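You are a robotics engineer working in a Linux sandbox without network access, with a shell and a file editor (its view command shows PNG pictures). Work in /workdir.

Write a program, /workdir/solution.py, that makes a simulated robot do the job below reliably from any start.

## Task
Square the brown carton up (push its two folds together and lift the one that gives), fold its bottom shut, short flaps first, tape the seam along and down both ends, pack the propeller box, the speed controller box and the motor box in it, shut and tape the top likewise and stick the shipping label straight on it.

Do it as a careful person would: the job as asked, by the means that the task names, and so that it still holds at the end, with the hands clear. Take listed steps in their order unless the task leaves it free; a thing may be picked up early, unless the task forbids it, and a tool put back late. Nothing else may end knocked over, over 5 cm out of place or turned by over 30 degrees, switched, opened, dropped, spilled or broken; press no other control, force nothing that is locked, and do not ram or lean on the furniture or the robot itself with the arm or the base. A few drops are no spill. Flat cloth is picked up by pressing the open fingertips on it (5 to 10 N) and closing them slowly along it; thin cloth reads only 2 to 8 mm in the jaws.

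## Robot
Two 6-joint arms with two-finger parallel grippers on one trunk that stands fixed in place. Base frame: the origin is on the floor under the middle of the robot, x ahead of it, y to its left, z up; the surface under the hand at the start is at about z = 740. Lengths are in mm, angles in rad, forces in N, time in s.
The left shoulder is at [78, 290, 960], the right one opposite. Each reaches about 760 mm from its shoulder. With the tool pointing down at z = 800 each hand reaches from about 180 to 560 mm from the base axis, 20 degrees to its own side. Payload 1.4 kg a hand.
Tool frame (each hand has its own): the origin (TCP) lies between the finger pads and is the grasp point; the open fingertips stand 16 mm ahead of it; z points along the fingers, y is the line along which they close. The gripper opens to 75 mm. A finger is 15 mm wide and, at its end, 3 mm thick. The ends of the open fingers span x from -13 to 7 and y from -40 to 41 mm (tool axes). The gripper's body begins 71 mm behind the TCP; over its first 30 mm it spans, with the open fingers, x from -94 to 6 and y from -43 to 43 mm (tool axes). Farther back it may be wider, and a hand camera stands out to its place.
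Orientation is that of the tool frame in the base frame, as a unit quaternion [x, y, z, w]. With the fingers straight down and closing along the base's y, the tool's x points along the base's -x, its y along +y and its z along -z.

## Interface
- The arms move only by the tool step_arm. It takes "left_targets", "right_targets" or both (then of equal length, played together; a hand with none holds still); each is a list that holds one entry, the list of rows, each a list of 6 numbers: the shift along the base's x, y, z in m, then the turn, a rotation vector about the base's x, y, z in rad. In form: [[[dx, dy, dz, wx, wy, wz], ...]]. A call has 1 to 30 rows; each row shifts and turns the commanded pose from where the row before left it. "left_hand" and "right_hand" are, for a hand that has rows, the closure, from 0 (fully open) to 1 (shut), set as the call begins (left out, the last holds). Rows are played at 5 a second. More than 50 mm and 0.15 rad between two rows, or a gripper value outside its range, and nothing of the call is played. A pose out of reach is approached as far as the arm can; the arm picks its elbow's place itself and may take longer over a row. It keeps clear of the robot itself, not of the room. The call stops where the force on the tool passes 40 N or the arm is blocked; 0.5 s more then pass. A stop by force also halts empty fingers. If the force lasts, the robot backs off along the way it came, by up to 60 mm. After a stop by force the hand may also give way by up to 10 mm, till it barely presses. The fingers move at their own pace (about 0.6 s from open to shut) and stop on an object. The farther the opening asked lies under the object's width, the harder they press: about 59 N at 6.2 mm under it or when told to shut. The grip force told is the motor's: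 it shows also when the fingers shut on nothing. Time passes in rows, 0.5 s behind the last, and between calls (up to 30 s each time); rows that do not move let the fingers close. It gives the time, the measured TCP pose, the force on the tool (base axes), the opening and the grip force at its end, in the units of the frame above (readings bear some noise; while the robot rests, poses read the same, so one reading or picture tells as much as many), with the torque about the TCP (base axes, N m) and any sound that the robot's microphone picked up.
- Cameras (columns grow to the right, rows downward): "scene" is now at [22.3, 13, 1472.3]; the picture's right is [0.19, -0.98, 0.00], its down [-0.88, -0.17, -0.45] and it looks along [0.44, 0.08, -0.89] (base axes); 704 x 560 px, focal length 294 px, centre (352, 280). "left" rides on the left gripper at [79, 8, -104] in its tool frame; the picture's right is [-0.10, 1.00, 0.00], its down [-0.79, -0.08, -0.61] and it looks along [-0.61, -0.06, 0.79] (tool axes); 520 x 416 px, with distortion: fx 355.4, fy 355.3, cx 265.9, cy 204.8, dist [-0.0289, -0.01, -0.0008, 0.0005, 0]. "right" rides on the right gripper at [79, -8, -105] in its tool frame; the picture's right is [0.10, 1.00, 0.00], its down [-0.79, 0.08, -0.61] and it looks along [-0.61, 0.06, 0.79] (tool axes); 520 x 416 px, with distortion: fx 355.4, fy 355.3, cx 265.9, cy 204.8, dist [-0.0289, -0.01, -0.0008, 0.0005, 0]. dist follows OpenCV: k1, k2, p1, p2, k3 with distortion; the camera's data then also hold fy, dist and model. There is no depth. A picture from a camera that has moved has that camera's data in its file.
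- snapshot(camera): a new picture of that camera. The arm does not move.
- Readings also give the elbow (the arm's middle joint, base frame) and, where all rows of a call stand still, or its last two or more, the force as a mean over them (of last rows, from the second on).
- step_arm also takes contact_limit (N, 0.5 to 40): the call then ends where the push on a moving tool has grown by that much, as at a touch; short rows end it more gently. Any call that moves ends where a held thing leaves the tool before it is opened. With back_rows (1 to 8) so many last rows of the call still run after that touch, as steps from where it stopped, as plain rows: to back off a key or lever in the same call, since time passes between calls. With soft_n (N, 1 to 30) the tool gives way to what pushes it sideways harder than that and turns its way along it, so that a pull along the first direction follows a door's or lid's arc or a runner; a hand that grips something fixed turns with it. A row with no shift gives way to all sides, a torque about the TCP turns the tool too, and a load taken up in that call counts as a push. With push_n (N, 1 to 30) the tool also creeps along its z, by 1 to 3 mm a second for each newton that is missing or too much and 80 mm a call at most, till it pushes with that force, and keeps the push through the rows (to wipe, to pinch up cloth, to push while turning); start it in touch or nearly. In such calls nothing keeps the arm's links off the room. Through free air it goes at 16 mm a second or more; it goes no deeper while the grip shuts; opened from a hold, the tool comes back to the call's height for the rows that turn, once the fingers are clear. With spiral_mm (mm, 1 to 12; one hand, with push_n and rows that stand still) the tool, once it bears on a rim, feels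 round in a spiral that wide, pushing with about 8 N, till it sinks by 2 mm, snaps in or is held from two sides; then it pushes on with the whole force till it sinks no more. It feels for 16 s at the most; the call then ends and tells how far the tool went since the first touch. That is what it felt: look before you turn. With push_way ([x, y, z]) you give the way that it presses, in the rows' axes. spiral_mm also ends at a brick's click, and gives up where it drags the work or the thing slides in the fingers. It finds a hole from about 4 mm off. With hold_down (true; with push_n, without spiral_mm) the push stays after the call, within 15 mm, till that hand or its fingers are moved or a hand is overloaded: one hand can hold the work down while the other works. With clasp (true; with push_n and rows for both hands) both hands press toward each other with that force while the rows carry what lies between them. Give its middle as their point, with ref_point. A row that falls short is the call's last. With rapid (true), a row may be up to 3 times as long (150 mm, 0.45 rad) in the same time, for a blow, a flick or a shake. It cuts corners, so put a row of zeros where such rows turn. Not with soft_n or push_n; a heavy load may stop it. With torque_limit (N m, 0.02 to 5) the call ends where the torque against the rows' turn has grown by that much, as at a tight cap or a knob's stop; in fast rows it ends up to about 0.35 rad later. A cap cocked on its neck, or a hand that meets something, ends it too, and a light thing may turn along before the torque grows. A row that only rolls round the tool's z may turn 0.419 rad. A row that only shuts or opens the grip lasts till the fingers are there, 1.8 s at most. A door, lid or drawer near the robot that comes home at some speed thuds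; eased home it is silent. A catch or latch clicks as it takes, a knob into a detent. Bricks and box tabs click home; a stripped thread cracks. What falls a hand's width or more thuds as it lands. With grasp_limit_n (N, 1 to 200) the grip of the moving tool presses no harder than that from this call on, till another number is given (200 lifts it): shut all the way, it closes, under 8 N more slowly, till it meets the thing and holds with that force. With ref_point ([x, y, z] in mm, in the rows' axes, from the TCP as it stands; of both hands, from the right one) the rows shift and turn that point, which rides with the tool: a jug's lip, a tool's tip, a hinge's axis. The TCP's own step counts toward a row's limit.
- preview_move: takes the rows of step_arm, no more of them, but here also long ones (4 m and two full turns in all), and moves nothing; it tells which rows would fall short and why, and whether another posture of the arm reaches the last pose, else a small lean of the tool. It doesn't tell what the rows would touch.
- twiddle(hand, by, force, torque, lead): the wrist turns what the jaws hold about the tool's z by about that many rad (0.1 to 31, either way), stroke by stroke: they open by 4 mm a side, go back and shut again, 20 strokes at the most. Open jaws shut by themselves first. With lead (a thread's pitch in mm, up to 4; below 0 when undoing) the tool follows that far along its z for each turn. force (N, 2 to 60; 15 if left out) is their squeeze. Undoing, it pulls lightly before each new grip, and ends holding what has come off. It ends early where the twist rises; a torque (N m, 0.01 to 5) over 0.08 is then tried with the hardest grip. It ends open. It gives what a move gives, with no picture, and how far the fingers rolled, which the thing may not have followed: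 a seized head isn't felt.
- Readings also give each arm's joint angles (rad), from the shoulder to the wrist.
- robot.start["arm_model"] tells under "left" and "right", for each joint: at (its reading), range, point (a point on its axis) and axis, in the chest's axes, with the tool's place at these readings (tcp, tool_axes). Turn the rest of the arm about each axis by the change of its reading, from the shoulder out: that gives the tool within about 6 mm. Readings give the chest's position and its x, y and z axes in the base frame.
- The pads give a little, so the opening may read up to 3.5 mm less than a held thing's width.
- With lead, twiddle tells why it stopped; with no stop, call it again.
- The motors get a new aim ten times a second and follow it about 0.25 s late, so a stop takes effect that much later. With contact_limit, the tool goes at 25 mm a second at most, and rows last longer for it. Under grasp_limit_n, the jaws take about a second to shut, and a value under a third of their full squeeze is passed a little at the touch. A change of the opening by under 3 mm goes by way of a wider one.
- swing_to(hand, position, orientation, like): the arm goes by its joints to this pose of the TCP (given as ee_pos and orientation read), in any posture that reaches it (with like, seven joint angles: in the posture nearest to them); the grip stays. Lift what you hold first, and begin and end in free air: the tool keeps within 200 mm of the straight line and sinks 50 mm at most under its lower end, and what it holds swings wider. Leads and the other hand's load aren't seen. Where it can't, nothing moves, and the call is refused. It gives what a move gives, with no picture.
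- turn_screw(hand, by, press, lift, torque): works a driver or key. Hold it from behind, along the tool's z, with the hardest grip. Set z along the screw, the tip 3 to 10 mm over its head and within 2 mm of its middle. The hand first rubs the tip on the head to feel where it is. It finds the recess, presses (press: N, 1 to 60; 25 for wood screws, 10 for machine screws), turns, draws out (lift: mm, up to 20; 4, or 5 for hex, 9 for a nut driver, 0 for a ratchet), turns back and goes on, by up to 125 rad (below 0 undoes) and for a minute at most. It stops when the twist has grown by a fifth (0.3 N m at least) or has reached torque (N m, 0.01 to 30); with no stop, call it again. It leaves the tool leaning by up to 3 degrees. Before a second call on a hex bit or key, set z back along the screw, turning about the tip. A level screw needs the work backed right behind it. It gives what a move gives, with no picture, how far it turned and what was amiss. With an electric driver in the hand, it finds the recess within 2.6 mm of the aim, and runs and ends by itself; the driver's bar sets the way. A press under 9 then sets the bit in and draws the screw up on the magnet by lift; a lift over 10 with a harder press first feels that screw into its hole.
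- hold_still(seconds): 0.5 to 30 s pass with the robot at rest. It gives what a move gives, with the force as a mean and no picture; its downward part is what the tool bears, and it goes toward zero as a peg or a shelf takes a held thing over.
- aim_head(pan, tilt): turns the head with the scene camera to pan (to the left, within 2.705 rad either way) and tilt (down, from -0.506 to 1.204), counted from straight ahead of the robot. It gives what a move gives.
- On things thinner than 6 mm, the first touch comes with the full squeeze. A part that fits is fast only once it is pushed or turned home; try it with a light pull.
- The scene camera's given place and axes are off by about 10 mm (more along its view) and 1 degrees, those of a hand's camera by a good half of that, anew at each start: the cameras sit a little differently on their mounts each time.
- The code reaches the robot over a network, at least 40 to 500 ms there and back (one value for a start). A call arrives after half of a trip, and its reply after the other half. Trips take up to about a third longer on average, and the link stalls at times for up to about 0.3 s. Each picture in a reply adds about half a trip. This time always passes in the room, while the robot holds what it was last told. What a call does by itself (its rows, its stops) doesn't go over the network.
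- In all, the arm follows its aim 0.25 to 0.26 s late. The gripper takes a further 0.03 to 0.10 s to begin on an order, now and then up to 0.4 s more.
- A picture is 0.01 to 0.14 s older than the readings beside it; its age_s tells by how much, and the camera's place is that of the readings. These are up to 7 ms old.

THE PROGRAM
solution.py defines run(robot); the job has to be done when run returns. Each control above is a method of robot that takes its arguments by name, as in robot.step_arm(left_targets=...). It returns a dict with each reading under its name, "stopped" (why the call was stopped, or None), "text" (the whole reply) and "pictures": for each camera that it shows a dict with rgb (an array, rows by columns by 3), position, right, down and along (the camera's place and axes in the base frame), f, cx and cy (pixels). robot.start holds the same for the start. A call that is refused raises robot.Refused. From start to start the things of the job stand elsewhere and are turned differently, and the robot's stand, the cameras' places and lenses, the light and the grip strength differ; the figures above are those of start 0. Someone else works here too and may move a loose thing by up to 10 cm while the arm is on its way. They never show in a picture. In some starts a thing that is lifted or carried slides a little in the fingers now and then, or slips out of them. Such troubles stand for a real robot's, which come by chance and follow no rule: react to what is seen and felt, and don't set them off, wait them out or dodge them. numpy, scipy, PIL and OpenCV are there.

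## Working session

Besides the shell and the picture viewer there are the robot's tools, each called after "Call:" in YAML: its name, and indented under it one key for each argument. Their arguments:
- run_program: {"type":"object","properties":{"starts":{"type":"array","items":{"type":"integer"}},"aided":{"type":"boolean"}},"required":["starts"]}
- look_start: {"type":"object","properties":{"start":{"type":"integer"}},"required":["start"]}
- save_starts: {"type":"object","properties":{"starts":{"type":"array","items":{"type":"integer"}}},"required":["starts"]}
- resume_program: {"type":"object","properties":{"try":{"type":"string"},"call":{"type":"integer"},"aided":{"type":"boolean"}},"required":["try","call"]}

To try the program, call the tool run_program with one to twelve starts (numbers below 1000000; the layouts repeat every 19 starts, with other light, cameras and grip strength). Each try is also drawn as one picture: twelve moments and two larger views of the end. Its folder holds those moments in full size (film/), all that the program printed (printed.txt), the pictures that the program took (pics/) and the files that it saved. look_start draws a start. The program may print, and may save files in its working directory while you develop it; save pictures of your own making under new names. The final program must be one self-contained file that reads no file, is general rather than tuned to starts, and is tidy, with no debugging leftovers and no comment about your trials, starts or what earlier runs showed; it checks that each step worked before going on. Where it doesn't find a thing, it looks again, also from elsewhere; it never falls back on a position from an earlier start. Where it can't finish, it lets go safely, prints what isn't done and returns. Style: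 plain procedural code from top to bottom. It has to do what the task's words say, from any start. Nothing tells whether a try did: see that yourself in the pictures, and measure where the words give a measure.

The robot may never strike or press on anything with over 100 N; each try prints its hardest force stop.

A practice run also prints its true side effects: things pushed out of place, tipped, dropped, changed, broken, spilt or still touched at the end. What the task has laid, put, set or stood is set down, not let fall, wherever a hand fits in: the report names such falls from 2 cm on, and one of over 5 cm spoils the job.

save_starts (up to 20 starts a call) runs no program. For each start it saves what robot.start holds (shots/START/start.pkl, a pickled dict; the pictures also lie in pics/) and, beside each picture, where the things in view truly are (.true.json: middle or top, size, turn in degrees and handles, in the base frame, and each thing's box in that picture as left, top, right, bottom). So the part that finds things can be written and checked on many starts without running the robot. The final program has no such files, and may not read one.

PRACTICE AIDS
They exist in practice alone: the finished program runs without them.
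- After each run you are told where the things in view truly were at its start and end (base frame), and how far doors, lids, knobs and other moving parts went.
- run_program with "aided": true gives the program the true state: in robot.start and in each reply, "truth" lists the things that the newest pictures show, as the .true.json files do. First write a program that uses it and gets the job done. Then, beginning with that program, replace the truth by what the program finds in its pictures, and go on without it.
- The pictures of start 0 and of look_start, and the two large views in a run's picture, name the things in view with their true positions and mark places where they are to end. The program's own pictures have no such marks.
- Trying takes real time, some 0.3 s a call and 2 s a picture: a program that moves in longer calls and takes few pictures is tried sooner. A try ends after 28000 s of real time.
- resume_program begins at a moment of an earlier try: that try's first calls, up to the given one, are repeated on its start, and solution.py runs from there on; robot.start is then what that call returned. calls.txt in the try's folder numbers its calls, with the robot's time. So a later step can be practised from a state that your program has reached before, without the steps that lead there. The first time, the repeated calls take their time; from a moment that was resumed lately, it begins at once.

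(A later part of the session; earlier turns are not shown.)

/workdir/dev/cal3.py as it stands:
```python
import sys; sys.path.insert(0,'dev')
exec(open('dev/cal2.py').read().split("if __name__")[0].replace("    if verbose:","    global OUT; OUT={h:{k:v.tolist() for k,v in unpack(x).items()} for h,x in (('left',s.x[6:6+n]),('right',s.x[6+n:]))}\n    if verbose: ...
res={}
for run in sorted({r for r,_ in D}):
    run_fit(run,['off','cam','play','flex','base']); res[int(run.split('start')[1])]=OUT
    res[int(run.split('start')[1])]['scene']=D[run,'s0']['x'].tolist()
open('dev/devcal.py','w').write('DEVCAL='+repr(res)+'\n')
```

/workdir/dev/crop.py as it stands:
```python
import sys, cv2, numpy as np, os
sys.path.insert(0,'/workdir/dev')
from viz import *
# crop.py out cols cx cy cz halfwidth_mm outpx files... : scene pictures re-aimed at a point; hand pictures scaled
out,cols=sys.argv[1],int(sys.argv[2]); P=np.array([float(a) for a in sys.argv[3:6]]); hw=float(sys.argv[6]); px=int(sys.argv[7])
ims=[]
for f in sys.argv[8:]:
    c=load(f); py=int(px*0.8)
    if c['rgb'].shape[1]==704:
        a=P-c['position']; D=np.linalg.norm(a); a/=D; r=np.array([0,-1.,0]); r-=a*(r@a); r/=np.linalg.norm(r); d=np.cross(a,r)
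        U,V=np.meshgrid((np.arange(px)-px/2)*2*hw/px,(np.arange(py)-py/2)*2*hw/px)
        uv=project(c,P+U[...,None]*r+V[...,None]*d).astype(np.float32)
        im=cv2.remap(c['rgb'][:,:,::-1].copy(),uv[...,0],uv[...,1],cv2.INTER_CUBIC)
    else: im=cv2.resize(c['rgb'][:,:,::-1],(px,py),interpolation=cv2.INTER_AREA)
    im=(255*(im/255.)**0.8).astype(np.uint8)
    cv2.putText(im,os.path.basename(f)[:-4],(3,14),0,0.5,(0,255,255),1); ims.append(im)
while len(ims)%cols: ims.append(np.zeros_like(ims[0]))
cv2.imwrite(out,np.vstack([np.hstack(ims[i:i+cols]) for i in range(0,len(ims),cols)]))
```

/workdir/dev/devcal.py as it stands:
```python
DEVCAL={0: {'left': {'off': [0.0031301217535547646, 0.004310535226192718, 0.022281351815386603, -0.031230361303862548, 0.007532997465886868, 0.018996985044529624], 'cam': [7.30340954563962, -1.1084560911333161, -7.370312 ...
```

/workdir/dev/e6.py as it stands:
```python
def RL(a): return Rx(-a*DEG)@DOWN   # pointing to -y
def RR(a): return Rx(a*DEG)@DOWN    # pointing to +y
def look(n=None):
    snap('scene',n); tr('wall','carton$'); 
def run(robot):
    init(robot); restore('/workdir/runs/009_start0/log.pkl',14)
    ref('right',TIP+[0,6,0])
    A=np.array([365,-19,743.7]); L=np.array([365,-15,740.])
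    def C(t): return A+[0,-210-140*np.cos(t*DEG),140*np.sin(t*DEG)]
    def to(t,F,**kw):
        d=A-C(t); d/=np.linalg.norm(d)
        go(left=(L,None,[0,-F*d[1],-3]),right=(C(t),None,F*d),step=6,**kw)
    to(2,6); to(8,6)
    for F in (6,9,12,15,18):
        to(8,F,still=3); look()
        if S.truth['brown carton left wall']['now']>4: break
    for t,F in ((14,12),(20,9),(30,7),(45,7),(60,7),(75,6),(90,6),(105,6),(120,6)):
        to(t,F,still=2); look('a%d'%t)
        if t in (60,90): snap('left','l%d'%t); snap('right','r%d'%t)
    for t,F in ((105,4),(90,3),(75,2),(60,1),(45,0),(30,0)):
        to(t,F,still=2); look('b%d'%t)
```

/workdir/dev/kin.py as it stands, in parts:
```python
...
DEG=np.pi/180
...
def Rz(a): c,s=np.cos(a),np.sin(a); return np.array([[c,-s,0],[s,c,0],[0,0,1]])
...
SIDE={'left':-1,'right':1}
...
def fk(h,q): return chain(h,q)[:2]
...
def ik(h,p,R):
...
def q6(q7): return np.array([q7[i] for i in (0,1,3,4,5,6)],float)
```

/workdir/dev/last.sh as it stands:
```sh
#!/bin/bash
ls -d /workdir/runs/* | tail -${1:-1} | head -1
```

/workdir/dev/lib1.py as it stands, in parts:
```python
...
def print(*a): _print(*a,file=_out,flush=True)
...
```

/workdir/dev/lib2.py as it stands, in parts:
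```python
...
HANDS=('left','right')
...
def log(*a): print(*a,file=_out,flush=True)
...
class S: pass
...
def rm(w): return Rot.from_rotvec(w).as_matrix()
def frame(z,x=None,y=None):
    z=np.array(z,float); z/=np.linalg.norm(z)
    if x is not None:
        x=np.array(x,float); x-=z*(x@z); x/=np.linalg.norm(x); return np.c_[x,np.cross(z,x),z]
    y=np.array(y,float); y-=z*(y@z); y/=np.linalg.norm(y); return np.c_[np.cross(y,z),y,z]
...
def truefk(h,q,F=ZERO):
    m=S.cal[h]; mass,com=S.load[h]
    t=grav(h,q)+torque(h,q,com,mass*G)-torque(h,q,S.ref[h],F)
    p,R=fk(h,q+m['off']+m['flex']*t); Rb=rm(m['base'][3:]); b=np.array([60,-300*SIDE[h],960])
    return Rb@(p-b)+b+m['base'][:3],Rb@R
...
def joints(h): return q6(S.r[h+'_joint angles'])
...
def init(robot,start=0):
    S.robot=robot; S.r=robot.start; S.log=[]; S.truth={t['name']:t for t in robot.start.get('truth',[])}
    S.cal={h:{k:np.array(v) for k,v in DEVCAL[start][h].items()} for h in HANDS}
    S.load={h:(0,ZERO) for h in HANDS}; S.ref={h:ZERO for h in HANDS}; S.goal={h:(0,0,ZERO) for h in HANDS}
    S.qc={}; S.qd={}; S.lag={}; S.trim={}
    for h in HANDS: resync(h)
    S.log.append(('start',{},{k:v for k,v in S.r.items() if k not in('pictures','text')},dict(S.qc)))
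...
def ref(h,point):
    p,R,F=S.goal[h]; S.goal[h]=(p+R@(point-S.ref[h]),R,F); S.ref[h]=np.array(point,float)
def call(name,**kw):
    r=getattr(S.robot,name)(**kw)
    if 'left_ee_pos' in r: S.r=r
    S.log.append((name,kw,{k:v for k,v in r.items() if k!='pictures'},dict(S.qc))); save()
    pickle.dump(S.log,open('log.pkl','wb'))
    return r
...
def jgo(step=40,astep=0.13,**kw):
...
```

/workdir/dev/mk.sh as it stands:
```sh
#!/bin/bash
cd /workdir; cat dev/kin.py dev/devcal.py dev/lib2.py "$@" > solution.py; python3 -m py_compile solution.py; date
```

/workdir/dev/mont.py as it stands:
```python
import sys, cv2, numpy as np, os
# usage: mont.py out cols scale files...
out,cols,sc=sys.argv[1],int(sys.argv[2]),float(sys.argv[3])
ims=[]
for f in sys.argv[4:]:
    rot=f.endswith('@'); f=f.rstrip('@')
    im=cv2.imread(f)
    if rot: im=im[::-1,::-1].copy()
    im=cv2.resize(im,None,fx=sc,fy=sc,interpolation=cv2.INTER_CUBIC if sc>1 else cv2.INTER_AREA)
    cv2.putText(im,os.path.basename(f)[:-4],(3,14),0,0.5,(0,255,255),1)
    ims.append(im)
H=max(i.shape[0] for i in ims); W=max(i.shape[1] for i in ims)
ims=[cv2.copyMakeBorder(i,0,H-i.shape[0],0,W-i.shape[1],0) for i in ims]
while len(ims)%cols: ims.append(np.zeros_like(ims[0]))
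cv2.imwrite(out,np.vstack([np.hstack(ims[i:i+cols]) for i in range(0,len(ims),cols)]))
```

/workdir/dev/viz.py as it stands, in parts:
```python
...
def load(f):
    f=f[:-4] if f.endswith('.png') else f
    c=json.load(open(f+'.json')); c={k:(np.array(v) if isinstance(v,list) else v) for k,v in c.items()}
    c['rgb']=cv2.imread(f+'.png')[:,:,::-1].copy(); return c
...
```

```bash
cd /workdir; d=$(dev/last.sh); echo $d; cut -c1-170 $d/out.txt; python3 dev/crop.py /tmp/a.png 4 362 -150 800 260 420 $d/a{30,60,90,120}.png $d/b{90,60}.png $d/l90.png $d/r90.png
```

```text
/workdir/runs/012_start0
  1    37  l [365. -15. 740.] e [ 3.1 -1.8  4.2] [-1.1 -0.5 -0. ] push [-0.4 -6.5 -4.4] w0 
  1    37  r [ 365. -369.  749.] e [-2.   0.5  0. ] [ 0.5  0.5 -0.7] push [-0.   7.2 -1.3] w6 
  2    39  l [365. -15. 740.] e [ 3.1 -1.8  4.2] [-1.1 -0.5 -0. ] push [-0.4 -6.5 -4.4] w0 
  2    39  r [ 365. -368.  763.] e [-2.1  0.1 -3.8] [ 0.6  0.6 -0.7] push [-0.   7.3 -1. ] w6 
  3    41  l [365. -15. 740.] e [ 3.2 -2.   4.1] [-1.1 -0.4  0. ] push [-0.4 -6.5 -4.4] w0 
  3    41  r [ 365. -368.  763.] e [-2.1  0.1 -3.8] [ 0.6  0.6 -0.7] push [-0.   7.3 -1. ] w6 
    T: back wall=178.0; brown carton [366.0, -124.0, 745.0] y-89.0 t2; left wall=2.0
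  5    43  l [365. -15. 740.] e [ 3.1 -2.3  3.7] [-1.  -0.5  0.1] push [-0.4 -9.  -3.8] w0 
  5    43  r [ 365. -368.  763.] e [-2.7  0.4 -2.1] [ 0.3  0.5 -0.5] push [ 0.1  9.9 -0.9] w6 
    T: back wall=178.0; brown carton [366.0, -124.0, 746.0] y-89.0 t2; left wall=2.0
  7    46  l [365. -15. 740.] e [ 3.6 -2.3  3.6] [-0.9 -0.5  0.2] push [ -0.4 -11.9  -3.6] w0 
  7    46  r [ 365. -368.  763.] e [-2.9 -0.3 -2.5] [ 0.   0.6 -0.4] push [ 0.2 13.  -0.9] w6 
    T: back wall=178.0; brown carton [366.0, -124.0, 746.0] y-89.0 t2; left wall=2.0
  9    48  l [365. -15. 740.] e [ 3.5 -2.9  3.4] [-0.8 -0.7  0.1] push [ -0.4 -14.4  -3.1] w0 
  9    48  r [ 365. -368.  763.] e [-2.9 -0.6 -2.8] [-0.2  0.6 -0.3] push [ 0.2 15.8 -0.8] w6 
    T: back wall=178.0; brown carton [366.0, -124.0, 746.0] y-89.0 t2; left wall=2.0
 11    51  l [365. -15. 740.] e [ 4.9 -3.3  3.7] [-0.8 -0.9  0.3] push [ -0.5 -17.1  -2.9] w0 
 11    51  r [ 365. -368.  763.] e [-4.3  0.3 -2.7] [-0.2  1.  -0.1] push [ 0.4 18.4 -0.6] w6 
    T: back wall=172.2; brown carton [366.0, -124.0, 742.0] y-89.0 t0; left wall=7.8
 13    54  l [365. -15. 740.] e [ 4.3 -2.7  4. ] [-0.9 -0.6  0.2] push [ -0.4 -11.8  -3.6] w0 
 13    54  r [ 365. -365.  778.] e [-4.9 -0.3 -3.6] [ 0.2  1.  -0.1] push [ 0.5 13.2 -1.5] w6 
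    T: back wall=167.0; brown carton [366.0, -124.0, 742.0] y-89.0 t0; left wall=13.0
 15    57  l [365. -15. 740.] e [ 4.2 -2.1  4.1] [-1.  -0.5  0.2] push [-0.4 -9.3 -4.2] w0 
 15    57  r [ 365. -361.  792.] e [-5.4 -0.6 -3.7] [ 0.1  1.3 -0.1] push [ 0.7 10.  -1.4] w6 
    T: back wall=161.5; brown carton [366.0, -125.0, 742.0] y-89.0 t0; left wall=18.6
 17    60  l [365. -15. 740.] e [ 4.9 -1.8  2.3] [-0.5 -0.7  0.4] push [-0.5 -6.7 -3.3] w0 
 17    60  r [ 365. -350.  814.] e [-5.7  0.9 -2.2] [-0.   1.7  0.3] push [ 1.1  6.4 -0.6] w7 
    T: back wall=151.0; brown carton [366.0, -124.0, 742.0] y-89.0 t0; left wall=29.0
 19    63  l [365. -15. 740.] e [ 4.5 -1.1  1.1] [-0.2 -0.5  0.5] push [-0.5 -6.6 -3.1] w0 
 19    63  r [ 365. -328.  843.] e [-6.5  8.7  5.4] [ 2.3  2.7 -0.7] push [ 0.8  5.3 -3.1] w7 
    T: back wall=131.1; brown carton [366.0, -124.0, 742.0] y-89.0 t0; left wall=48.9
 21    66  l [365. -15. 740.] e [ 3.8 -1.8  1.1] [-0.3 -0.5  0.4] push [-0.4 -5.9 -2.8] w0 
 21    66  r [ 365. -299.  865.] e [-6.4  9.7  4.3] [ 2.3  2.8 -0.7] push [ 0.7  4.  -2.7] w7 
    T: back wall=115.7; brown carton [366.0, -124.0, 742.0] y-89.0 t0; left wall=64.3
 25    71  l [365. -15. 740.] e [ 4.5 -1.2  0.9] [-0.2 -0.4  0.5] push [-0.4 -5.2 -3.1] w0 
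 25    71  r [ 365. -265.  879.] e [-6.   8.8  1.8] [ 2.2  2.7 -0.6] push [ 0.5  2.9 -2.6] w7 
    T: back wall=101.2; brown carton [366.0, -125.0, 742.0] y-89.0 t0; left wall=78.8; right wall=78.8
 27    75  l [365. -15. 740.] e [ 3.8 -1.8  1. ] [-0.2 -0.4  0.4] push [-0.3 -4.6 -2.8] w0 
 27    75  r [ 365. -229.  884.] e [-1.7  8.3  0.7] [ 2.1  1.2 -0.4] push [-0.4  2.  -2.4] w7 
    T: back wall=86.3; brown carton [366.0, -125.0, 743.0] y-89.0 t1; left wall=93.7; right wall=93.7
 31    80  l [365. -15. 740.] e [ 4.1 -2.1  1.3] [-0.3 -0.4  0.4] push [-0.4 -4.3 -2.9] w0 
 31    80  r [ 365. -193.  879.] e [-1.2  7.  -0.9] [ 1.8  1.1 -0.2] push [-0.5  1.9 -2.7] w7 
    T: back wall=71.2; brown carton [366.0, -125.0, 743.0] y-89.0 t1; left wall=108.8; right wall=108.8
 33    83  l [365. -15. 740.] e [ 3.7 -2.1  1.3] [-0.2 -0.2  0.5] push [-0.3 -4.2 -2.9] w0 
 33    83  r [ 365. -159.  865.] e [-4.2 -2.5 -5.5] [-0.8  1.   0.1] push [ 0.4  5.1 -3.2] w7 
    T: back wall=47.8; brown carton [361.0, -146.0, 750.0] y-91.0 t4; left wall=132.2; right wall=132.2
 35    86  l [365. -15. 740.] e [ 3.1 -2.1  0.8] [-0.3 -0.   0.5] push [-0.3 -2.8 -3. ] w0 
 35    86  r [ 365. -193.  879.] e [-2.3  4.2 -0.8] [0.6 0.2 1. ] push [ 0.5  0.5 -0.6] w7 
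    T: back wall=67.7; brown carton [363.0, -139.0, 742.0] y-91.0 t0; left wall=112.3; right wall=112.3
 37    90  l [365. -15. 740.] e [ 3.9 -2.4  1.1] [-0.3 -0.2  0.5] push [-0.3 -2.1 -3. ] w0 
 37    90  r [ 365. -229.  884.] e [-2.2  3.9 -0.9] [0.7 0.5 0.6] push [ 0.3  0.4 -0.2] w7 
    T: back wall=82.2; brown carton [363.0, -139.0, 742.0] y-91.0 t0; left wall=97.8; right wall=97.8
 39    93  l [365. -15. 740.] e [ 3.5 -2.3  1.1] [-0.3 -0.   0.5] push [-0.2 -1.4 -3. ] w0 
 39    93  r [ 365. -265.  879.] e [-1.6  5.   4.1] [1.2 0.4 0.2] push [ 0.3  0.1 -1. ] w7 
    T: back wall=96.7; brown carton [363.0, -139.0, 742.0] y-91.0 t0; left wall=83.3; right wall=83.3
 41    97  l [365. -15. 740.] e [ 3.5 -2.3  1.1] [-0.3 -0.   0.5] push [-0.2 -0.6 -3.1] w0 
 41    97  r [ 365. -299.  865.] e [-1.8  4.4  8.4] [ 1.5  0.9 -0.2] push [ 0.6  0.4 -2.4] w7 
    T: back wall=111.5; brown carton [363.0, -139.0, 742.0] y-91.0 t0; left wall=68.5; right wall=68.5
 43   100  l [365. -15. 740.] e [ 3.9 -2.5  1.4] [-0.3 -0.1  0.5] push [-0.2  0.3 -3.1] w0 
 43   100  r [ 365. -328.  843.] e [-1.6 -1.5  9.3] [ 0.7  0.6 -0.4] push [ 0.6  2.5 -4.2] w7 
    T: back wall=128.9; brown carton [363.0, -139.0, 742.0] y-91.0 t0; left wall=51.1; right wall=51.1
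 45   104  l [365. -15. 740.] e [ 3.5 -2.6  1.6] [-0.4  0.   0.4] push [-0.2  0.2 -3.2] w0 
 45   104  r [ 365. -350.  814.] e [ 1.3 -2.8  0.5] [-0.7 -0.6  0.2] push [-0.   0.6 -0.2] w7 
    T: back wall=134.5; brown carton [361.0, -131.0, 768.0] y-89.0 t15; left wall=45.5; right wall=45.5
```

View /tmp/a.png

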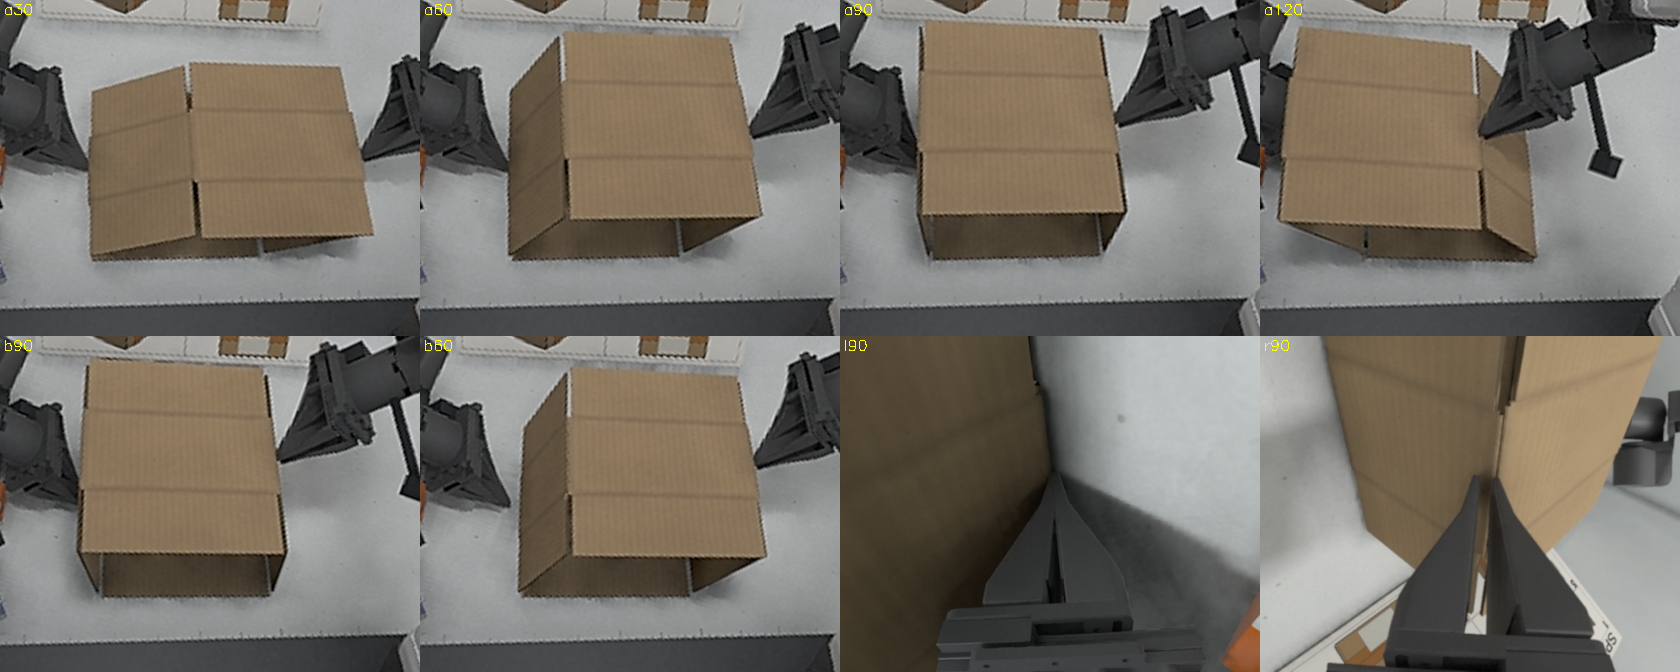

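```bash
cd /workdir
python3 - <<'E'
import json,glob,numpy as np
for s in range(19):
    T={}
    for f in glob.glob(f'shots/{s}/pics/*.true.json'):
        for t in json.load(open(f))['things']: T[t['name']]=t
    o='%2d '%s
    for n in ('brown carton','tape gun','label feeder','propeller box','speed controller box','motor box','carton leaflet'):
        t=T.get(n) or next((v for k,v in T.items() if n.split()[-1] in k and n=='tape gun'),None)
        o+=('%s(%4d,%4d,%4d) '%(n[:3],t['centre'][0],t['centre'][1],t['yaw']) if t else n[:3]+' -              ')
    print(o)
print(set(T))
E
python3 dev/mont.py /tmp/b.png 4 0.62 shots/{6,7,8,9,10,11,12,13,14,15,16,17}/pics/000_scene.png
```

```text
 0 bro( 365, -80, -90) tap -              lab( 501, 150, -90) pro( 365, 155, -93) spe( 222, 278,   2) mot( 237, 108, -65) car( 699,-150, -90) 
 1 bro( 496,-140, -93) tap( 538,-473, -13) lab( 583, 205, -93) pro( 469,  75,-103) spe( 396, 284,  81) mot( 327,  28,  -6) car -              
 2 bro -              tap( 439,-491,  10) lab( 551, 100, -90) pro( 415, 105, -93) spe( 299, 194,  64) mot( 341,  30, -88) car( 749,-200, -90) 
 3 bro( 389,-181, -90) tap -              lab( 620,  76, -83) pro( 486,  44, 111) spe( 393, 200, -30) mot( 359,  25, -96) car( 712,-230, -84) 
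 4 bro -              tap( 401,-543,  11) lab( 509,  48, -74) pro( 349, 124,  92) spe( 263,  57,   8) mot( 263, -31, -71) car( 719,-277, -87) 
 5 bro( 479,-141,-120) tap( 413,-485,  13) lab( 586,  96, -84) pro( 445, 117,-127) spe( 306, 222, 121) mot( 292,  31,-178) car -              
 6 bro( 322,-126, -50) tap -              lab( 413,  86, -68) pro( 245, 144,-178) spe( 414, 236,  -4) mot( 306, 309,-148) car( 673, -95, -94) 
 7 bro( 365,-230, -90) tap( 389,-591,  10) lab( 501,   0, -90) pro( 365,   5, -93) spe( 335, 151, 175) mot( 234, -67,  27) car -              
 8 bro( 356, -70, -62) tap -              lab( 572, 156,-112) pro( 415, 168,-102) spe( 304, 232, -63) mot( 303, 137, -79) car -              
 9 bro( 361,-205,-115) tap -              lab( 528,  56, -65) pro( 362, 176, -31) spe( 236, 198, 112) mot( 272,  28,  32) car -              
10 bro( 347,-216, -97) tap( 450,-567,   3) lab( 498,  16, -77) pro( 369,  12, -87) spe( 240, 165,  73) mot( 291,  59,  96) car -              
11 bro( 482,-124, -86) tap -              lab( 530, 139, -81) pro( 499, 305,   0) spe( 380, 321,  89) mot( 390,  92,-101) car -              
12 bro( 376,-191, -72) tap( 445,-522,  10) lab( 467, 165,-107) pro( 448,   3,-177) spe( 314, 217, 131) mot( 298,  75,  31) car -              
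13 bro( 365,-180, -90) tap -              lab( 501,  50, -90) pro( 278, 204,  -5) spe( 349, 105,  49) mot( 240, -21, 166) car( 699,-250, -90) 
14 bro( 433,-275, -74) tap( 484,-592,  23) lab -              pro( 496,  69,  72) spe( 389, 152,  54) mot( 344, -13,  53) car -              
15 bro( 465,-180, -90) tap( 489,-541,  10) lab( 601,  50, -90) pro( 425, 171, 116) spe( 318, 147,-105) mot( 326, -11, 154) car -              
16 bro -              tap -              lab( 504,  32, -92) pro( 390, 176,-154) spe( 346, -17,  61) mot( 568, 182, -75) car( 742,-222, -99) 
17 bro( 437, -37, -93) tap( 489,-441,  10) lab( 601, 150, -90) pro( 465, 155, -93) spe( 339, 308,  96) mot( 381, 136, -17) car -              
18 bro( 461,-201, -99) tap -              lab( 511,  68, -74) pro( 397, 234, 100) spe( 304,  22,  97) mot( 273,-154, 173) car -              
{'propeller box', 'brown carton back top flap', 'speed controller box', 'motor box', 'brown carton back wall', 'brown carton left top flap', 'brown carton front bottom flap', 'shipping label', 'brown carton left bottom flap', 'brown carton back bottom flap', 'brown carton left wall', 'label feeder', 'brown carton front top flap', 'brown carton', 'brown carton inside'}
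```

View /tmp/b.png

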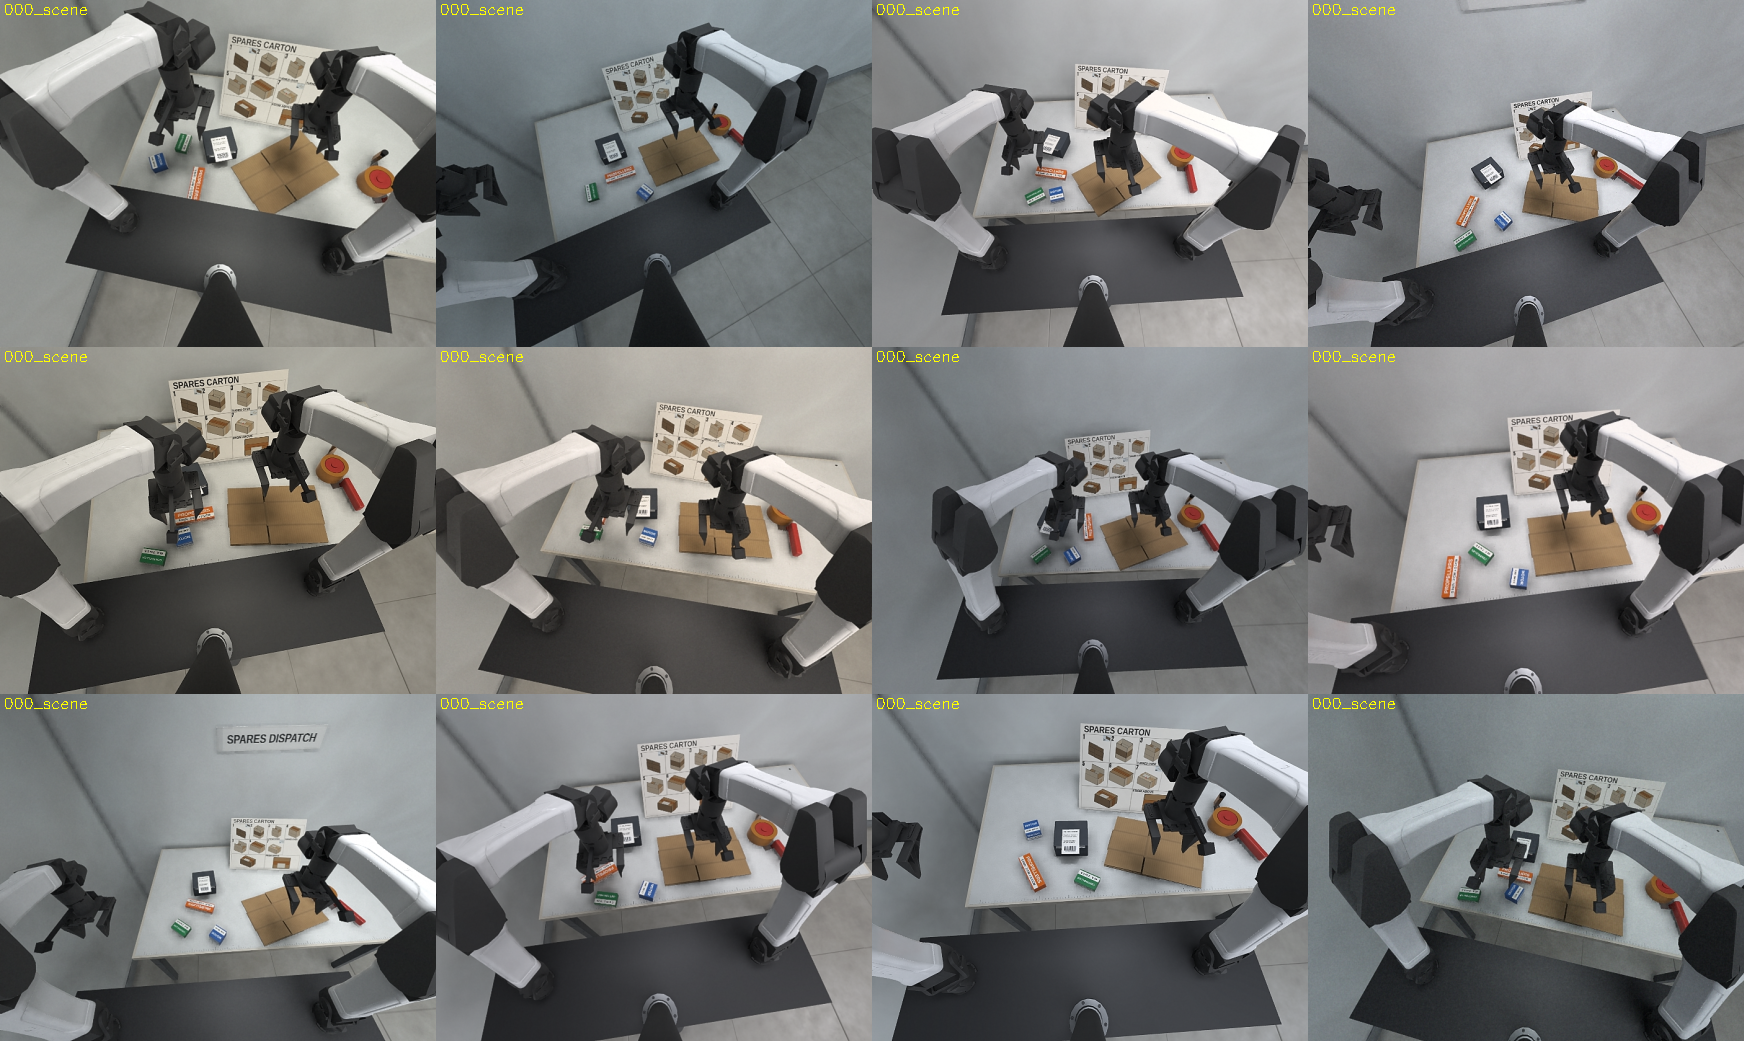

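```bash
cd /workdir; cat >> dev/lib2.py <<'E'
CAMP={'left':np.array([79,8,-104.]),'right':np.array([79,-8,-105.])}
def truecam(h,c):
    """correct a hand picture's pose with the calibration"""
    p0,R0=fk(h,joints(h)); p1,R1=truefk(h,joints(h),S.goal[h][2]); m=S.cal[h]['cam']; c=dict(c)
    c['position']=p1+R1@(R0.T@(np.array(c['position'])-p0)+m[:3])
    for k in ('right','down','along'): c[k]=R1@rm(m[3:])@R0.T@np.array(c[k])
    return c
def snap(cam,name=None):
    r=call('snapshot',camera=cam); p=dict(r['pictures'][cam])
    if cam in HANDS: p=truecam(cam,p)
    else:
        m=np.array(DEVCAL[0]['scene']); p['position']=np.array(p['position'])+m[:3]
        for k in ('right','down','along'): p[k]=rm(m[3:])@np.array(p[k])
    if name:
        cv2.imwrite(name+'.png',p['rgb'][:,:,::-1]); d={k:(v.tolist() if hasattr(v,'tolist') else v) for k,v in p.items() if k!='rgb'}
        json.dump(d,open(name+'.json','w'))
    S.truth={t['name']:t for t in r.get('truth',[])}
    return p
def aimcam(h,target,look,dist,x):
    """tool pose whose camera looks along look at target from dist; x: rough direction of the tool's x"""
    a=np.array([-0.61,-0.06*-SIDE[h],0.79]); R=frame(look,x=x)@frame(a,x=[1,0,0]).T
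    return np.array(target,float)-dist*np.array(look)/np.linalg.norm(look)-R@CAMP[h]+R@S.ref[h],R
E
grep -n "cam" dev/cal3.py | head -20
cat > dev/e7.py <<'E'
def run(robot):
    init(robot)
    k=0
    for t,l,d,x in (([400,-440,790],[0,0,-1],330,[-1,0,0]),([490,-430,790],[0,0,-1],200,[-1,0,0]),([500,-425,790],[0,0,-1],150,[-1,0,0]),([330,-460,780],[0,0,-1],220,[-1,0,0]),
                    ([500,-420,770],[0.1,-.7,-.7],200,[0,0,1]),([450,-440,770],[0.1,.6,-.8],280,[0,0,1])):
        jgo(right=aimcam('right',t,l,d,x),still=4); call('hold_still',seconds=.6); snap('right','g%d'%k); k+=1
        log([t for n,t in S.truth.items() if 'carton' not in n])
E
dev/mk.sh dev/e7.py
```

```text
5:    run_fit(run,['off','cam','play','flex','base']); res[int(run.split('start')[1])]=OUT
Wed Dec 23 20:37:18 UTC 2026
```

Call:
run_program:
  starts: [0]
  aided: true

```text
start 0: the program crashed; ended at 1 s after 1 calls; force stops 0; side effects: none; picture: runs/013_start0/film.png
truly, at the start (base frame, mm): brown carton middle [365.0, -80.0, 742.0], turned -90.0 degrees; propeller box middle [365.0, 155.0, 754.0], turned -93.0 degrees; brown carton inside top [323.0, -80.0, 813.0], turned -90.0 degrees; speed controller box middle [222.0, 278.0, 753.0], turned 2.0 degrees; motor box middle [237.0, 108.0, 761.0], turned -65.0 degrees; shipping label middle [468.0, 150.0, 815.0], turned -90.0 degrees; brown carton left bottom flap middle [285.0, -45.0, 748.0], turned to 0.0 degrees (shut 90.0, open 0.0); brown carton left wall middle [365.0, -45.0, 748.0], turned to 2.0 degrees (shut 90.0, open 0.0); brown carton front bottom flap middle [281.0, -80.0, 742.0], turned to 0.0 degrees (shut 90.0, open 0.0); brown carton left top flap middle [445.0, -45.0, 748.0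], turned to 0.0 degrees (shut 90.0, open 0.0); brown carton front top flap middle [449.0, -80.0, 742.0], turned to 0.0 degrees (shut 90.0, open 0.0); brown carton back bottom flap middle [281.0, -220.0, 751.0], turned to 0.0 degrees (shut 90.0, open 0.0); brown carton back wall middle [365.0, -220.0, 751.0], turned to 178.0 degrees (shut 90.0, open 0.0); brown carton back top flap middle [449.0, -220.0, 751.0], turned to 0.0 degrees (shut 90.0, open 0.0); label feeder middle [501.0, 150.0, 777.0], turned -90.0 degrees; carton leaflet middle [699.0, -150.0, 873.0], turned -90.0 degrees
truly, at the end (base frame, mm): brown carton middle [365.0, -80.0, 742.0], turned -90.0 degrees; propeller box middle [365.0, 155.0, 754.0], turned -93.0 degrees; brown carton inside top [323.0, -80.0, 813.0], turned -90.0 degrees; speed controller box middle [222.0, 278.0, 753.0], turned 2.0 degrees; motor box middle [237.0, 108.0, 761.0], turned -65.0 degrees; shipping label middle [468.0, 150.0, 815.0], turned -90.0 degrees; brown carton left bottom flap middle [285.0, -45.0, 748.0], turned to 0.0 degrees (shut 90.0, open 0.0); brown carton left wall middle [365.0, -45.0, 748.0], turned to 2.0 degrees (shut 90.0, open 0.0); brown carton front bottom flap middle [281.0, -80.0, 742.0], turned to 0.0 degrees (shut 90.0, open 0.0); brown carton left top flap middle [445.0, -45.0, 748.0], turned to 0.0 degrees (shut 90.0, open 0.0); brown carton front top flap middle [449.0, -80.0, 742.0], turned to 0.0 degrees (shut 90.0, open 0.0); brown carton back bottom flap middle [281.0, -220.0, 751.0], turned to 0.0 degrees (shut 90.0, open 0.0); brown carton back wall middle [365.0, -220.0, 751.0], turned to 178.0 degrees (shut 90.0, open 0.0); brown carton back top flap middle [449.0, -220.0, 751.0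], turned to 0.0 degrees (shut 90.0, open 0.0); label feeder middle [501.0, 150.0, 777.0], turned -90.0 degrees; carton leaflet middle [699.0, -150.0, 873.0], turned -90.0 degrees
truly, parts that move: brown carton left bottom flap turns from 90 (shut) to 0 (open) degrees: 0 at the start, 0 to 0 on the way, 0 at the end; brown carton left wall turns from 90 (shut) to 0 (open) degrees: 2 at the start, 2 to 2 on the way, 2 at the end; brown carton front bottom flap turns from 90 (shut) to 0 (open) degrees: 0 at the start, 0 to 0 on the way, 0 at the end; brown carton left top flap turns from 90 (shut) to 0 (open) degrees: 0 at the start, 0 to 0 on the way, 0 at the end; brown carton front top flap turns from 90 (shut) to 0 (open) degrees: 0 at the start, 0 to 0 on the way, 0 at the end; brown carton back bottom flap turns from 90 (shut) to 0 (open) degrees: 0 at the start, 0 to 0 on the way, 0 at the end; brown carton back wall turns from 90 (shut) to 0 (open) degrees: 178 at the start, 178 to 178 on the way, 178 at the end; brown carton back top flap turns from 90 (shut) to 0 (open) degrees: 0 at the start, 0 to 0 on the way, 0 at the end
Traceback (most recent call last):
  File "solution.py", line 195, in run
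    jgo(right=aimcam('right',t,l,d,x),still=4); call('hold_still',seconds=.6); snap('right','g%d'%k); k+=1
    ~~~^^^^^^^^^^^^^^^^^^^^^^^^^^^^^^^^^^^^^^^
  File "solution.py", line 152, in jgo
    return play(paths,**kw)
  File "solution.py", line 121, in play
    r=call('step_arm',**a,**kw)
  File "solution.py", line 91, in call
    r=getattr(S.robot,name)(**kw)
Refused: row 7 steps farther than a row can; nothing moved
```

```bash
cd /workdir; d=$(dev/last.sh); echo $d; cut -c1-400 $d/out.txt; python3 dev/mont.py /tmp/a.png 3 1.1 $d/g?.png
```

```text
/workdir/runs/013_start0
   !! unreachable right -1.13 [-15.2  69.   13.8 131.9 104.  -13.1][ WARN:0@0.006] global loadsave.cpp:275 findDecoder imread_('/workdir/runs/013_start0/g?.png'): can't open/read file: check file path/integrity
Traceback (most recent call last):
  File "/workdir/dev/mont.py", line 9, in <module>
    im=cv2.resize(im,None,fx=sc,fy=sc,interpolation=cv2.INTER_CUBIC if sc>1 else cv2.INTER_AREA)
cv2.error: OpenCV(4.12.0) /io/opencv/modules/imgproc/src/resize.cpp:4208: error: (-215:Assertion failed) !ssize.empty() in function 'resize'
```

View /tmp/a.png

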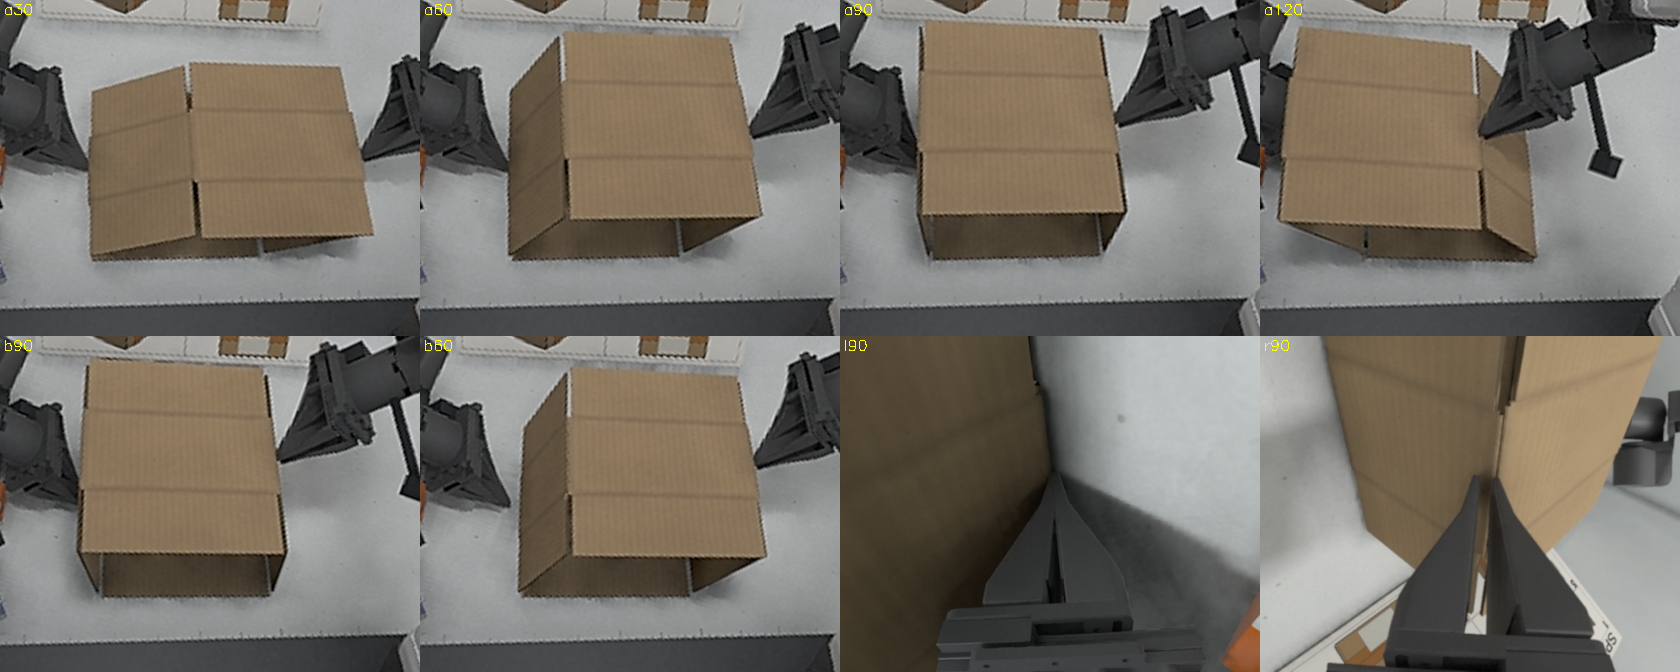

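```bash
cd /workdir; cat dev/cal2.py dev/cal3.py; cat > dev/dry.py <<'E'
# dry run of solution.py with an ideal arm; prints only reach problems
import sys,pickle,os,runpy,numpy as np
sys.path.insert(0,'/workdir/dev')
from kin import *
os.makedirs('/tmp/dry',exist_ok=True); os.chdir('/tmp/dry')
st=pickle.load(open('/workdir/shots/0/start.pkl','rb'))
import json,collections
truth=json.load(open('/workdir/shots/0/pics/000_scene.true.json'))['things']
class Robot:
    Refused=Exception
    def __init__(s):
        s.start=st; s.r=dict(st); s.r['stopped']=None; s.r['truth']=truth; s.P={h:fk(h,q6(st[h+'_joint angles'])) for h in SIDE}
    def step_arm(s,**k):
        for h in SIDE:
            for row in k.get(h+'_targets',[[]])[0]:
                row=np.array(row); p,R=s.P[h]; s.P[h]=(p+row[:3]*1000,Rot.from_rotvec(row[3:]).as_matrix()@R)
                if np.linalg.norm(row[:3])>.05 or np.linalg.norm(row[3:])>.15: print('ROW TOO LONG')
            q=ik(h,*s.P[h])[0]; s.r[h+'_joint angles']=[q[0],q[1],0,*q[2:]]
        s.r['time']+=.2*max(len(k.get(h+'_targets',[[]])[0]) for h in SIDE)+1
        return dict(s.r)
    def __getattr__(s,n): return lambda **k: dict(s.r)
g=runpy.run_path('/workdir/solution.py'); r=Robot()
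if len(sys.argv)>1:
    qc=pickle.loads(pickle.load(open(sys.argv[1],'rb'))[int(sys.argv[2])][-1])['qc']; r.P={h:fk(h,qc[h]) for h in SIDE}
try: g['run'](r)
finally:
    L=open('out.txt').read().split('\n')
    for i,l in enumerate(L):
        if '!!' in l: print(l,'|',L[i+1][:60])
    print('time',r.r['time'])
E
```

```text
import sys,pickle,glob,json; sys.path.insert(0,'dev')
from edge import *
np.set_printoptions(precision=2,suppress=True,linewidth=200)
D=pickle.load(open('/tmp/cal.pkl','rb'))
def grav(h,q):
    p,R,pts,ax=chain(h,q)
    ms=[(1.24,(pts[1]+pts[2])/2,2),(0.85,(pts[2]+pts[3])/2,3),(0.46,(pts[3]+pts[4])/2,4),(0.35,pts[4],5),(0.75,pts[4]+70*R[:,2],6)]
    t=np.zeros(6)
    for m,c,n in ms: t[:n]+=(np.cross(c-pts[:n],[0,0,-9.81*m])*ax[:n]).sum(1)/1000
    return t
def run_fit(run,use,verbose=True):
    items=[(nm,d) for (r,nm),d in D.items() if r==run and nm!='s0']
    a,yaw=items[0][1]['carton']
    for nm,d in items:
        h='left' if nm[0]=='l' else 'right'; d['h']=h; q=q6(d['r'][h+'_joint angles']); d['q']=q; d['g']=grav(h,q)
        p,R=fk(h,q); c=d['c']; d['mount']=(R.T@(c['position']-p),R.T@np.c_[c['right'],c['down'],c['along']])
        d['dq']=q-ik(h,*d['cmd'][h])[0]
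    sig={'off':[1.5*DEG]*6,'cam':[5]*3+[.6*DEG]*3,'flex':[.002]*3+[.03]*3,'lash':[DEG]*6,'dq':[.5]*6,'base':[5]*3+[DEG]*3,'gain':[.02]*6,'f':[.02,5,5],'play':[.3*DEG]*6,'len':[2.]*5,'bias':[1.001]}
    keys=[k for k in sig if k in use]; sg=np.concatenate([sig[k] for k in keys]); n=len(sg)
    def unpack(x):
        o={};i=0
        for k in sig:
            if k in use: o[k]=x[i:i+len(sig[k])]*sig[k]; i+=len(sig[k])
            else: o[k]=np.zeros(len(sig[k]))
        return o
    def f(x,split=False):
        sl=carton_slabs(FL=71.6+x[3],FS=71.6+x[4],IN=3+x[5])@Rz(yaw+x[2]*.3*DEG).T+[a[0]+x[0]*.3,a[1]+x[1]*.3,743.6]
        M={'left':unpack(x[6:6+n]),'right':unpack(x[6+n:])}; res=[]
        for nm,d in items:
            m=M[d['h']]; q=d['q']+m['off']+m['flex']*d['g']+m['lash']*np.tanh(d['g']/.1)+m['dq']*d['dq']+m['play']*np.tanh(d['dq']/(.05*DEG))*np.exp(-(d['g']/.15)**2)+m['gain']*(d['q']-[0,0,1.5,.7,1.57,0])
            p,R,pts,_=chain(d['h'],q); p=p+R@m['len'][:3]+(pts[2]-pts[1])/264*m['len'][3]+(pts[3]-pts[2])/252*m['len'][4]; Rb=rm(m['base'][3:]); b=np.array([60,-300*SIDE[d['h']],960]); p=Rb@(p-b)+b+m['base'][:3]; R=Rb@R
            c=dict(d['c']); c['position']=p+R@(d['mount'][0]+m['cam'][:3]); c['right'],c['down'],c['along']=(R@rm(m['cam'][3:])@d['mount'][1]).T
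            c['f']*=1+m['f'][0]; c['fy']*=1+m['f'][0]; c['cx']+=m['f'][1]; c['cy']+=m['f'][2]
            res.append(((project(c,np.einsum('nk,nkj->nj',d['W'],sl[d['I']]))-d['e'])*d['N']).sum(1)+m['bias'][0])
        if split: return res
        return np.r_[np.concatenate(res)/4,x]
    s=least_squares(f,np.zeros(6+2*n),loss='linear'); r=f(s.x,True)
    print(run[-6:],use,'rms L %.2f R %.2f'%(np.concatenate(r[:16]).std(),np.concatenate(r[16:]).std()),s.x[:6])
    if verbose:
        print('   ',np.array([np.sqrt((a**2).mean()) for a in r]).round(1).tolist())
        for h,x in (('L',s.x[6:6+n]),('R',s.x[6+n:])):
            m=unpack(x); print('   ',h,*['%s %s'%(k,m[k]/np.where(np.array(sig[k])<1,DEG,1) if k not in('dq','gain','f') else m[k]) for k in keys])
if __name__=='__main__':
  for run in sorted({r for r,_ in D}):
    b=['off','cam','play','bias']
    run_fit(run,b)
    for k in ('flex','lash','base','gain','len','f'): run_fit(run,b+[k],False)
    run_fit(run,b+['flex','lash','base','gain'])
import sys; sys.path.insert(0,'dev')
exec(open('dev/cal2.py').read().split("if __name__")[0].replace("    if verbose:","    global OUT; OUT={h:{k:v.tolist() for k,v in unpack(x).items()} for h,x in (('left',s.x[6:6+n]),('right',s.x[6+n:]))}\n    if verbose:"))
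res={}
for run in sorted({r for r,_ in D}):
    run_fit(run,['off','cam','play','flex','base']); res[int(run.split('start')[1])]=OUT
    res[int(run.split('start')[1])]['scene']=D[run,'s0']['x'].tolist()
open('dev/devcal.py','w').write('DEVCAL='+repr(res)+'\n')
```

```bash
cd /workdir; cat > dev/e7.py <<'E'
def run(robot):
    init(robot)
    k=0
    for t,l,d,x in (([400,-440,790],[0.3,0,-1],280,[-1,0,0]),([490,-430,790],[0.25,0,-1],180,[-1,0,0]),([500,-425,790],[0,0,-1],170,[0,1,0]),([330,-460,780],[0.2,0,-1],200,[-1,0,0]),
                    ([500,-420,770],[0.1,-.7,-.7],200,[0,1,1]),([450,-440,770],[0.1,.6,-.8],240,[0,-1,1])):
        jgo(right=aimcam('right',t,l,d,x),still=4); call('hold_still',seconds=.6); snap('right','g%d'%k); k+=1
        log([t for n,t in S.truth.items() if 'carton' not in n])
E
cat > dev/mk.sh <<'E'
#!/bin/bash
# mk.sh exp.py [log.pkl n]
cd /workdir; cat dev/kin.py dev/devcal.py dev/lib2.py $1 > solution.py; python3 dev/dry.py $2 $3; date
E
dev/mk.sh dev/e7.py
```

```text
   !! unreachable right -1.13 [-12.8  81.3  13.8 105.7  99.8 -12.5] |   4     7  r [ 477. -430.  837.] e [ 43.2  -4.7 -39.8] [ -3.
   !! unreachable right -0.51 [-30.2  85.4  13.8 104.6  61.1  51. ] |   7    11  r [ 500. -423.  828.] e [ 39.2 -21.9 -29.1] [ -7.
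   !! unreachable right -0.45 [ -3.2  32.5 147.  -52.9 115.5 144. ] |  14    24  r [ 495. -372.  818.] e [-5.8 11.3 -8.6] [-18.9  
   !! unreachable right -0.47 [ -33.1   16.8  123.3   15.5   70.9 -144.9] |  18    35  r [ 440. -506.  856.] e [-14.1  -4.7  -0.2] [ 13.
time 35.4
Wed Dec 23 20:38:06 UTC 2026
```

```bash
cd /workdir; cat >> dev/lib2.py <<'E'
def aimcam(h,target,look,dist):
    a=np.array([-0.61,0.06*SIDE[h],0.79]); best=(-9,); look=np.array(look)/np.linalg.norm(look)
    for r in np.arange(0,360,10)*DEG:
        R=frame(look,x=[.01,.02,1])@Rz(r)@frame(a,x=[1,0,0]).T; p=np.array(target,float)-dist*look-R@CAMP[h]
        m=min(ik(h,p,R)[1],.35)-.02*np.abs(ik(h,p,R)[0]-S.qd[h]).sum()
        if m>best[0]: best=(m,p+R@S.ref[h],R)
    return best[1:]
E
cat > dev/e7.py <<'E'
def run(robot):
    init(robot)
    k=0
    for t,l,d in (([400,-440,790],[0.4,0,-1],280),([490,-430,790],[0.5,0,-1],190),([500,-425,790],[0.2,.2,-1],180),([330,-460,780],[0.3,0,-1],210),
                    ([500,-420,770],[0.3,-.7,-.7],210),([450,-440,770],[0.3,.6,-.8],250)):
        jgo(right=aimcam('right',t,l,d),still=4); call('hold_still',seconds=.6); snap('right','g%d'%k); k+=1
        log([t for n,t in S.truth.items() if 'carton' not in n])
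E
dev/mk.sh dev/e7.py; grep -v '^\[' /tmp/dry/out.txt | cut -c1-60
```

```text
time 23.2
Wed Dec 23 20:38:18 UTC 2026
  1     4  r [ 344. -441.  927.] e [-0.7 -3.6  2.6] [-0.9 -0
  4     7  r [ 463. -431.  842.] e [ 7.1 -1.6 -2.1] [-1.  -0
  7     9  r [ 490. -436.  836.] e [ 0.3  3.4 -5.1] [1.  1.4
 10    12  r [ 306. -461.  855.] e [-1.4 -2.3  2.4] [-1.3 -1
 13    17  r [ 477. -366.  822.] e [ 8.5  2.8 -2.8] [ 0.8 -1
 16    23  r [ 415. -509.  860.] e [-5.8  4.1  1.9] [1.1 0.4
```

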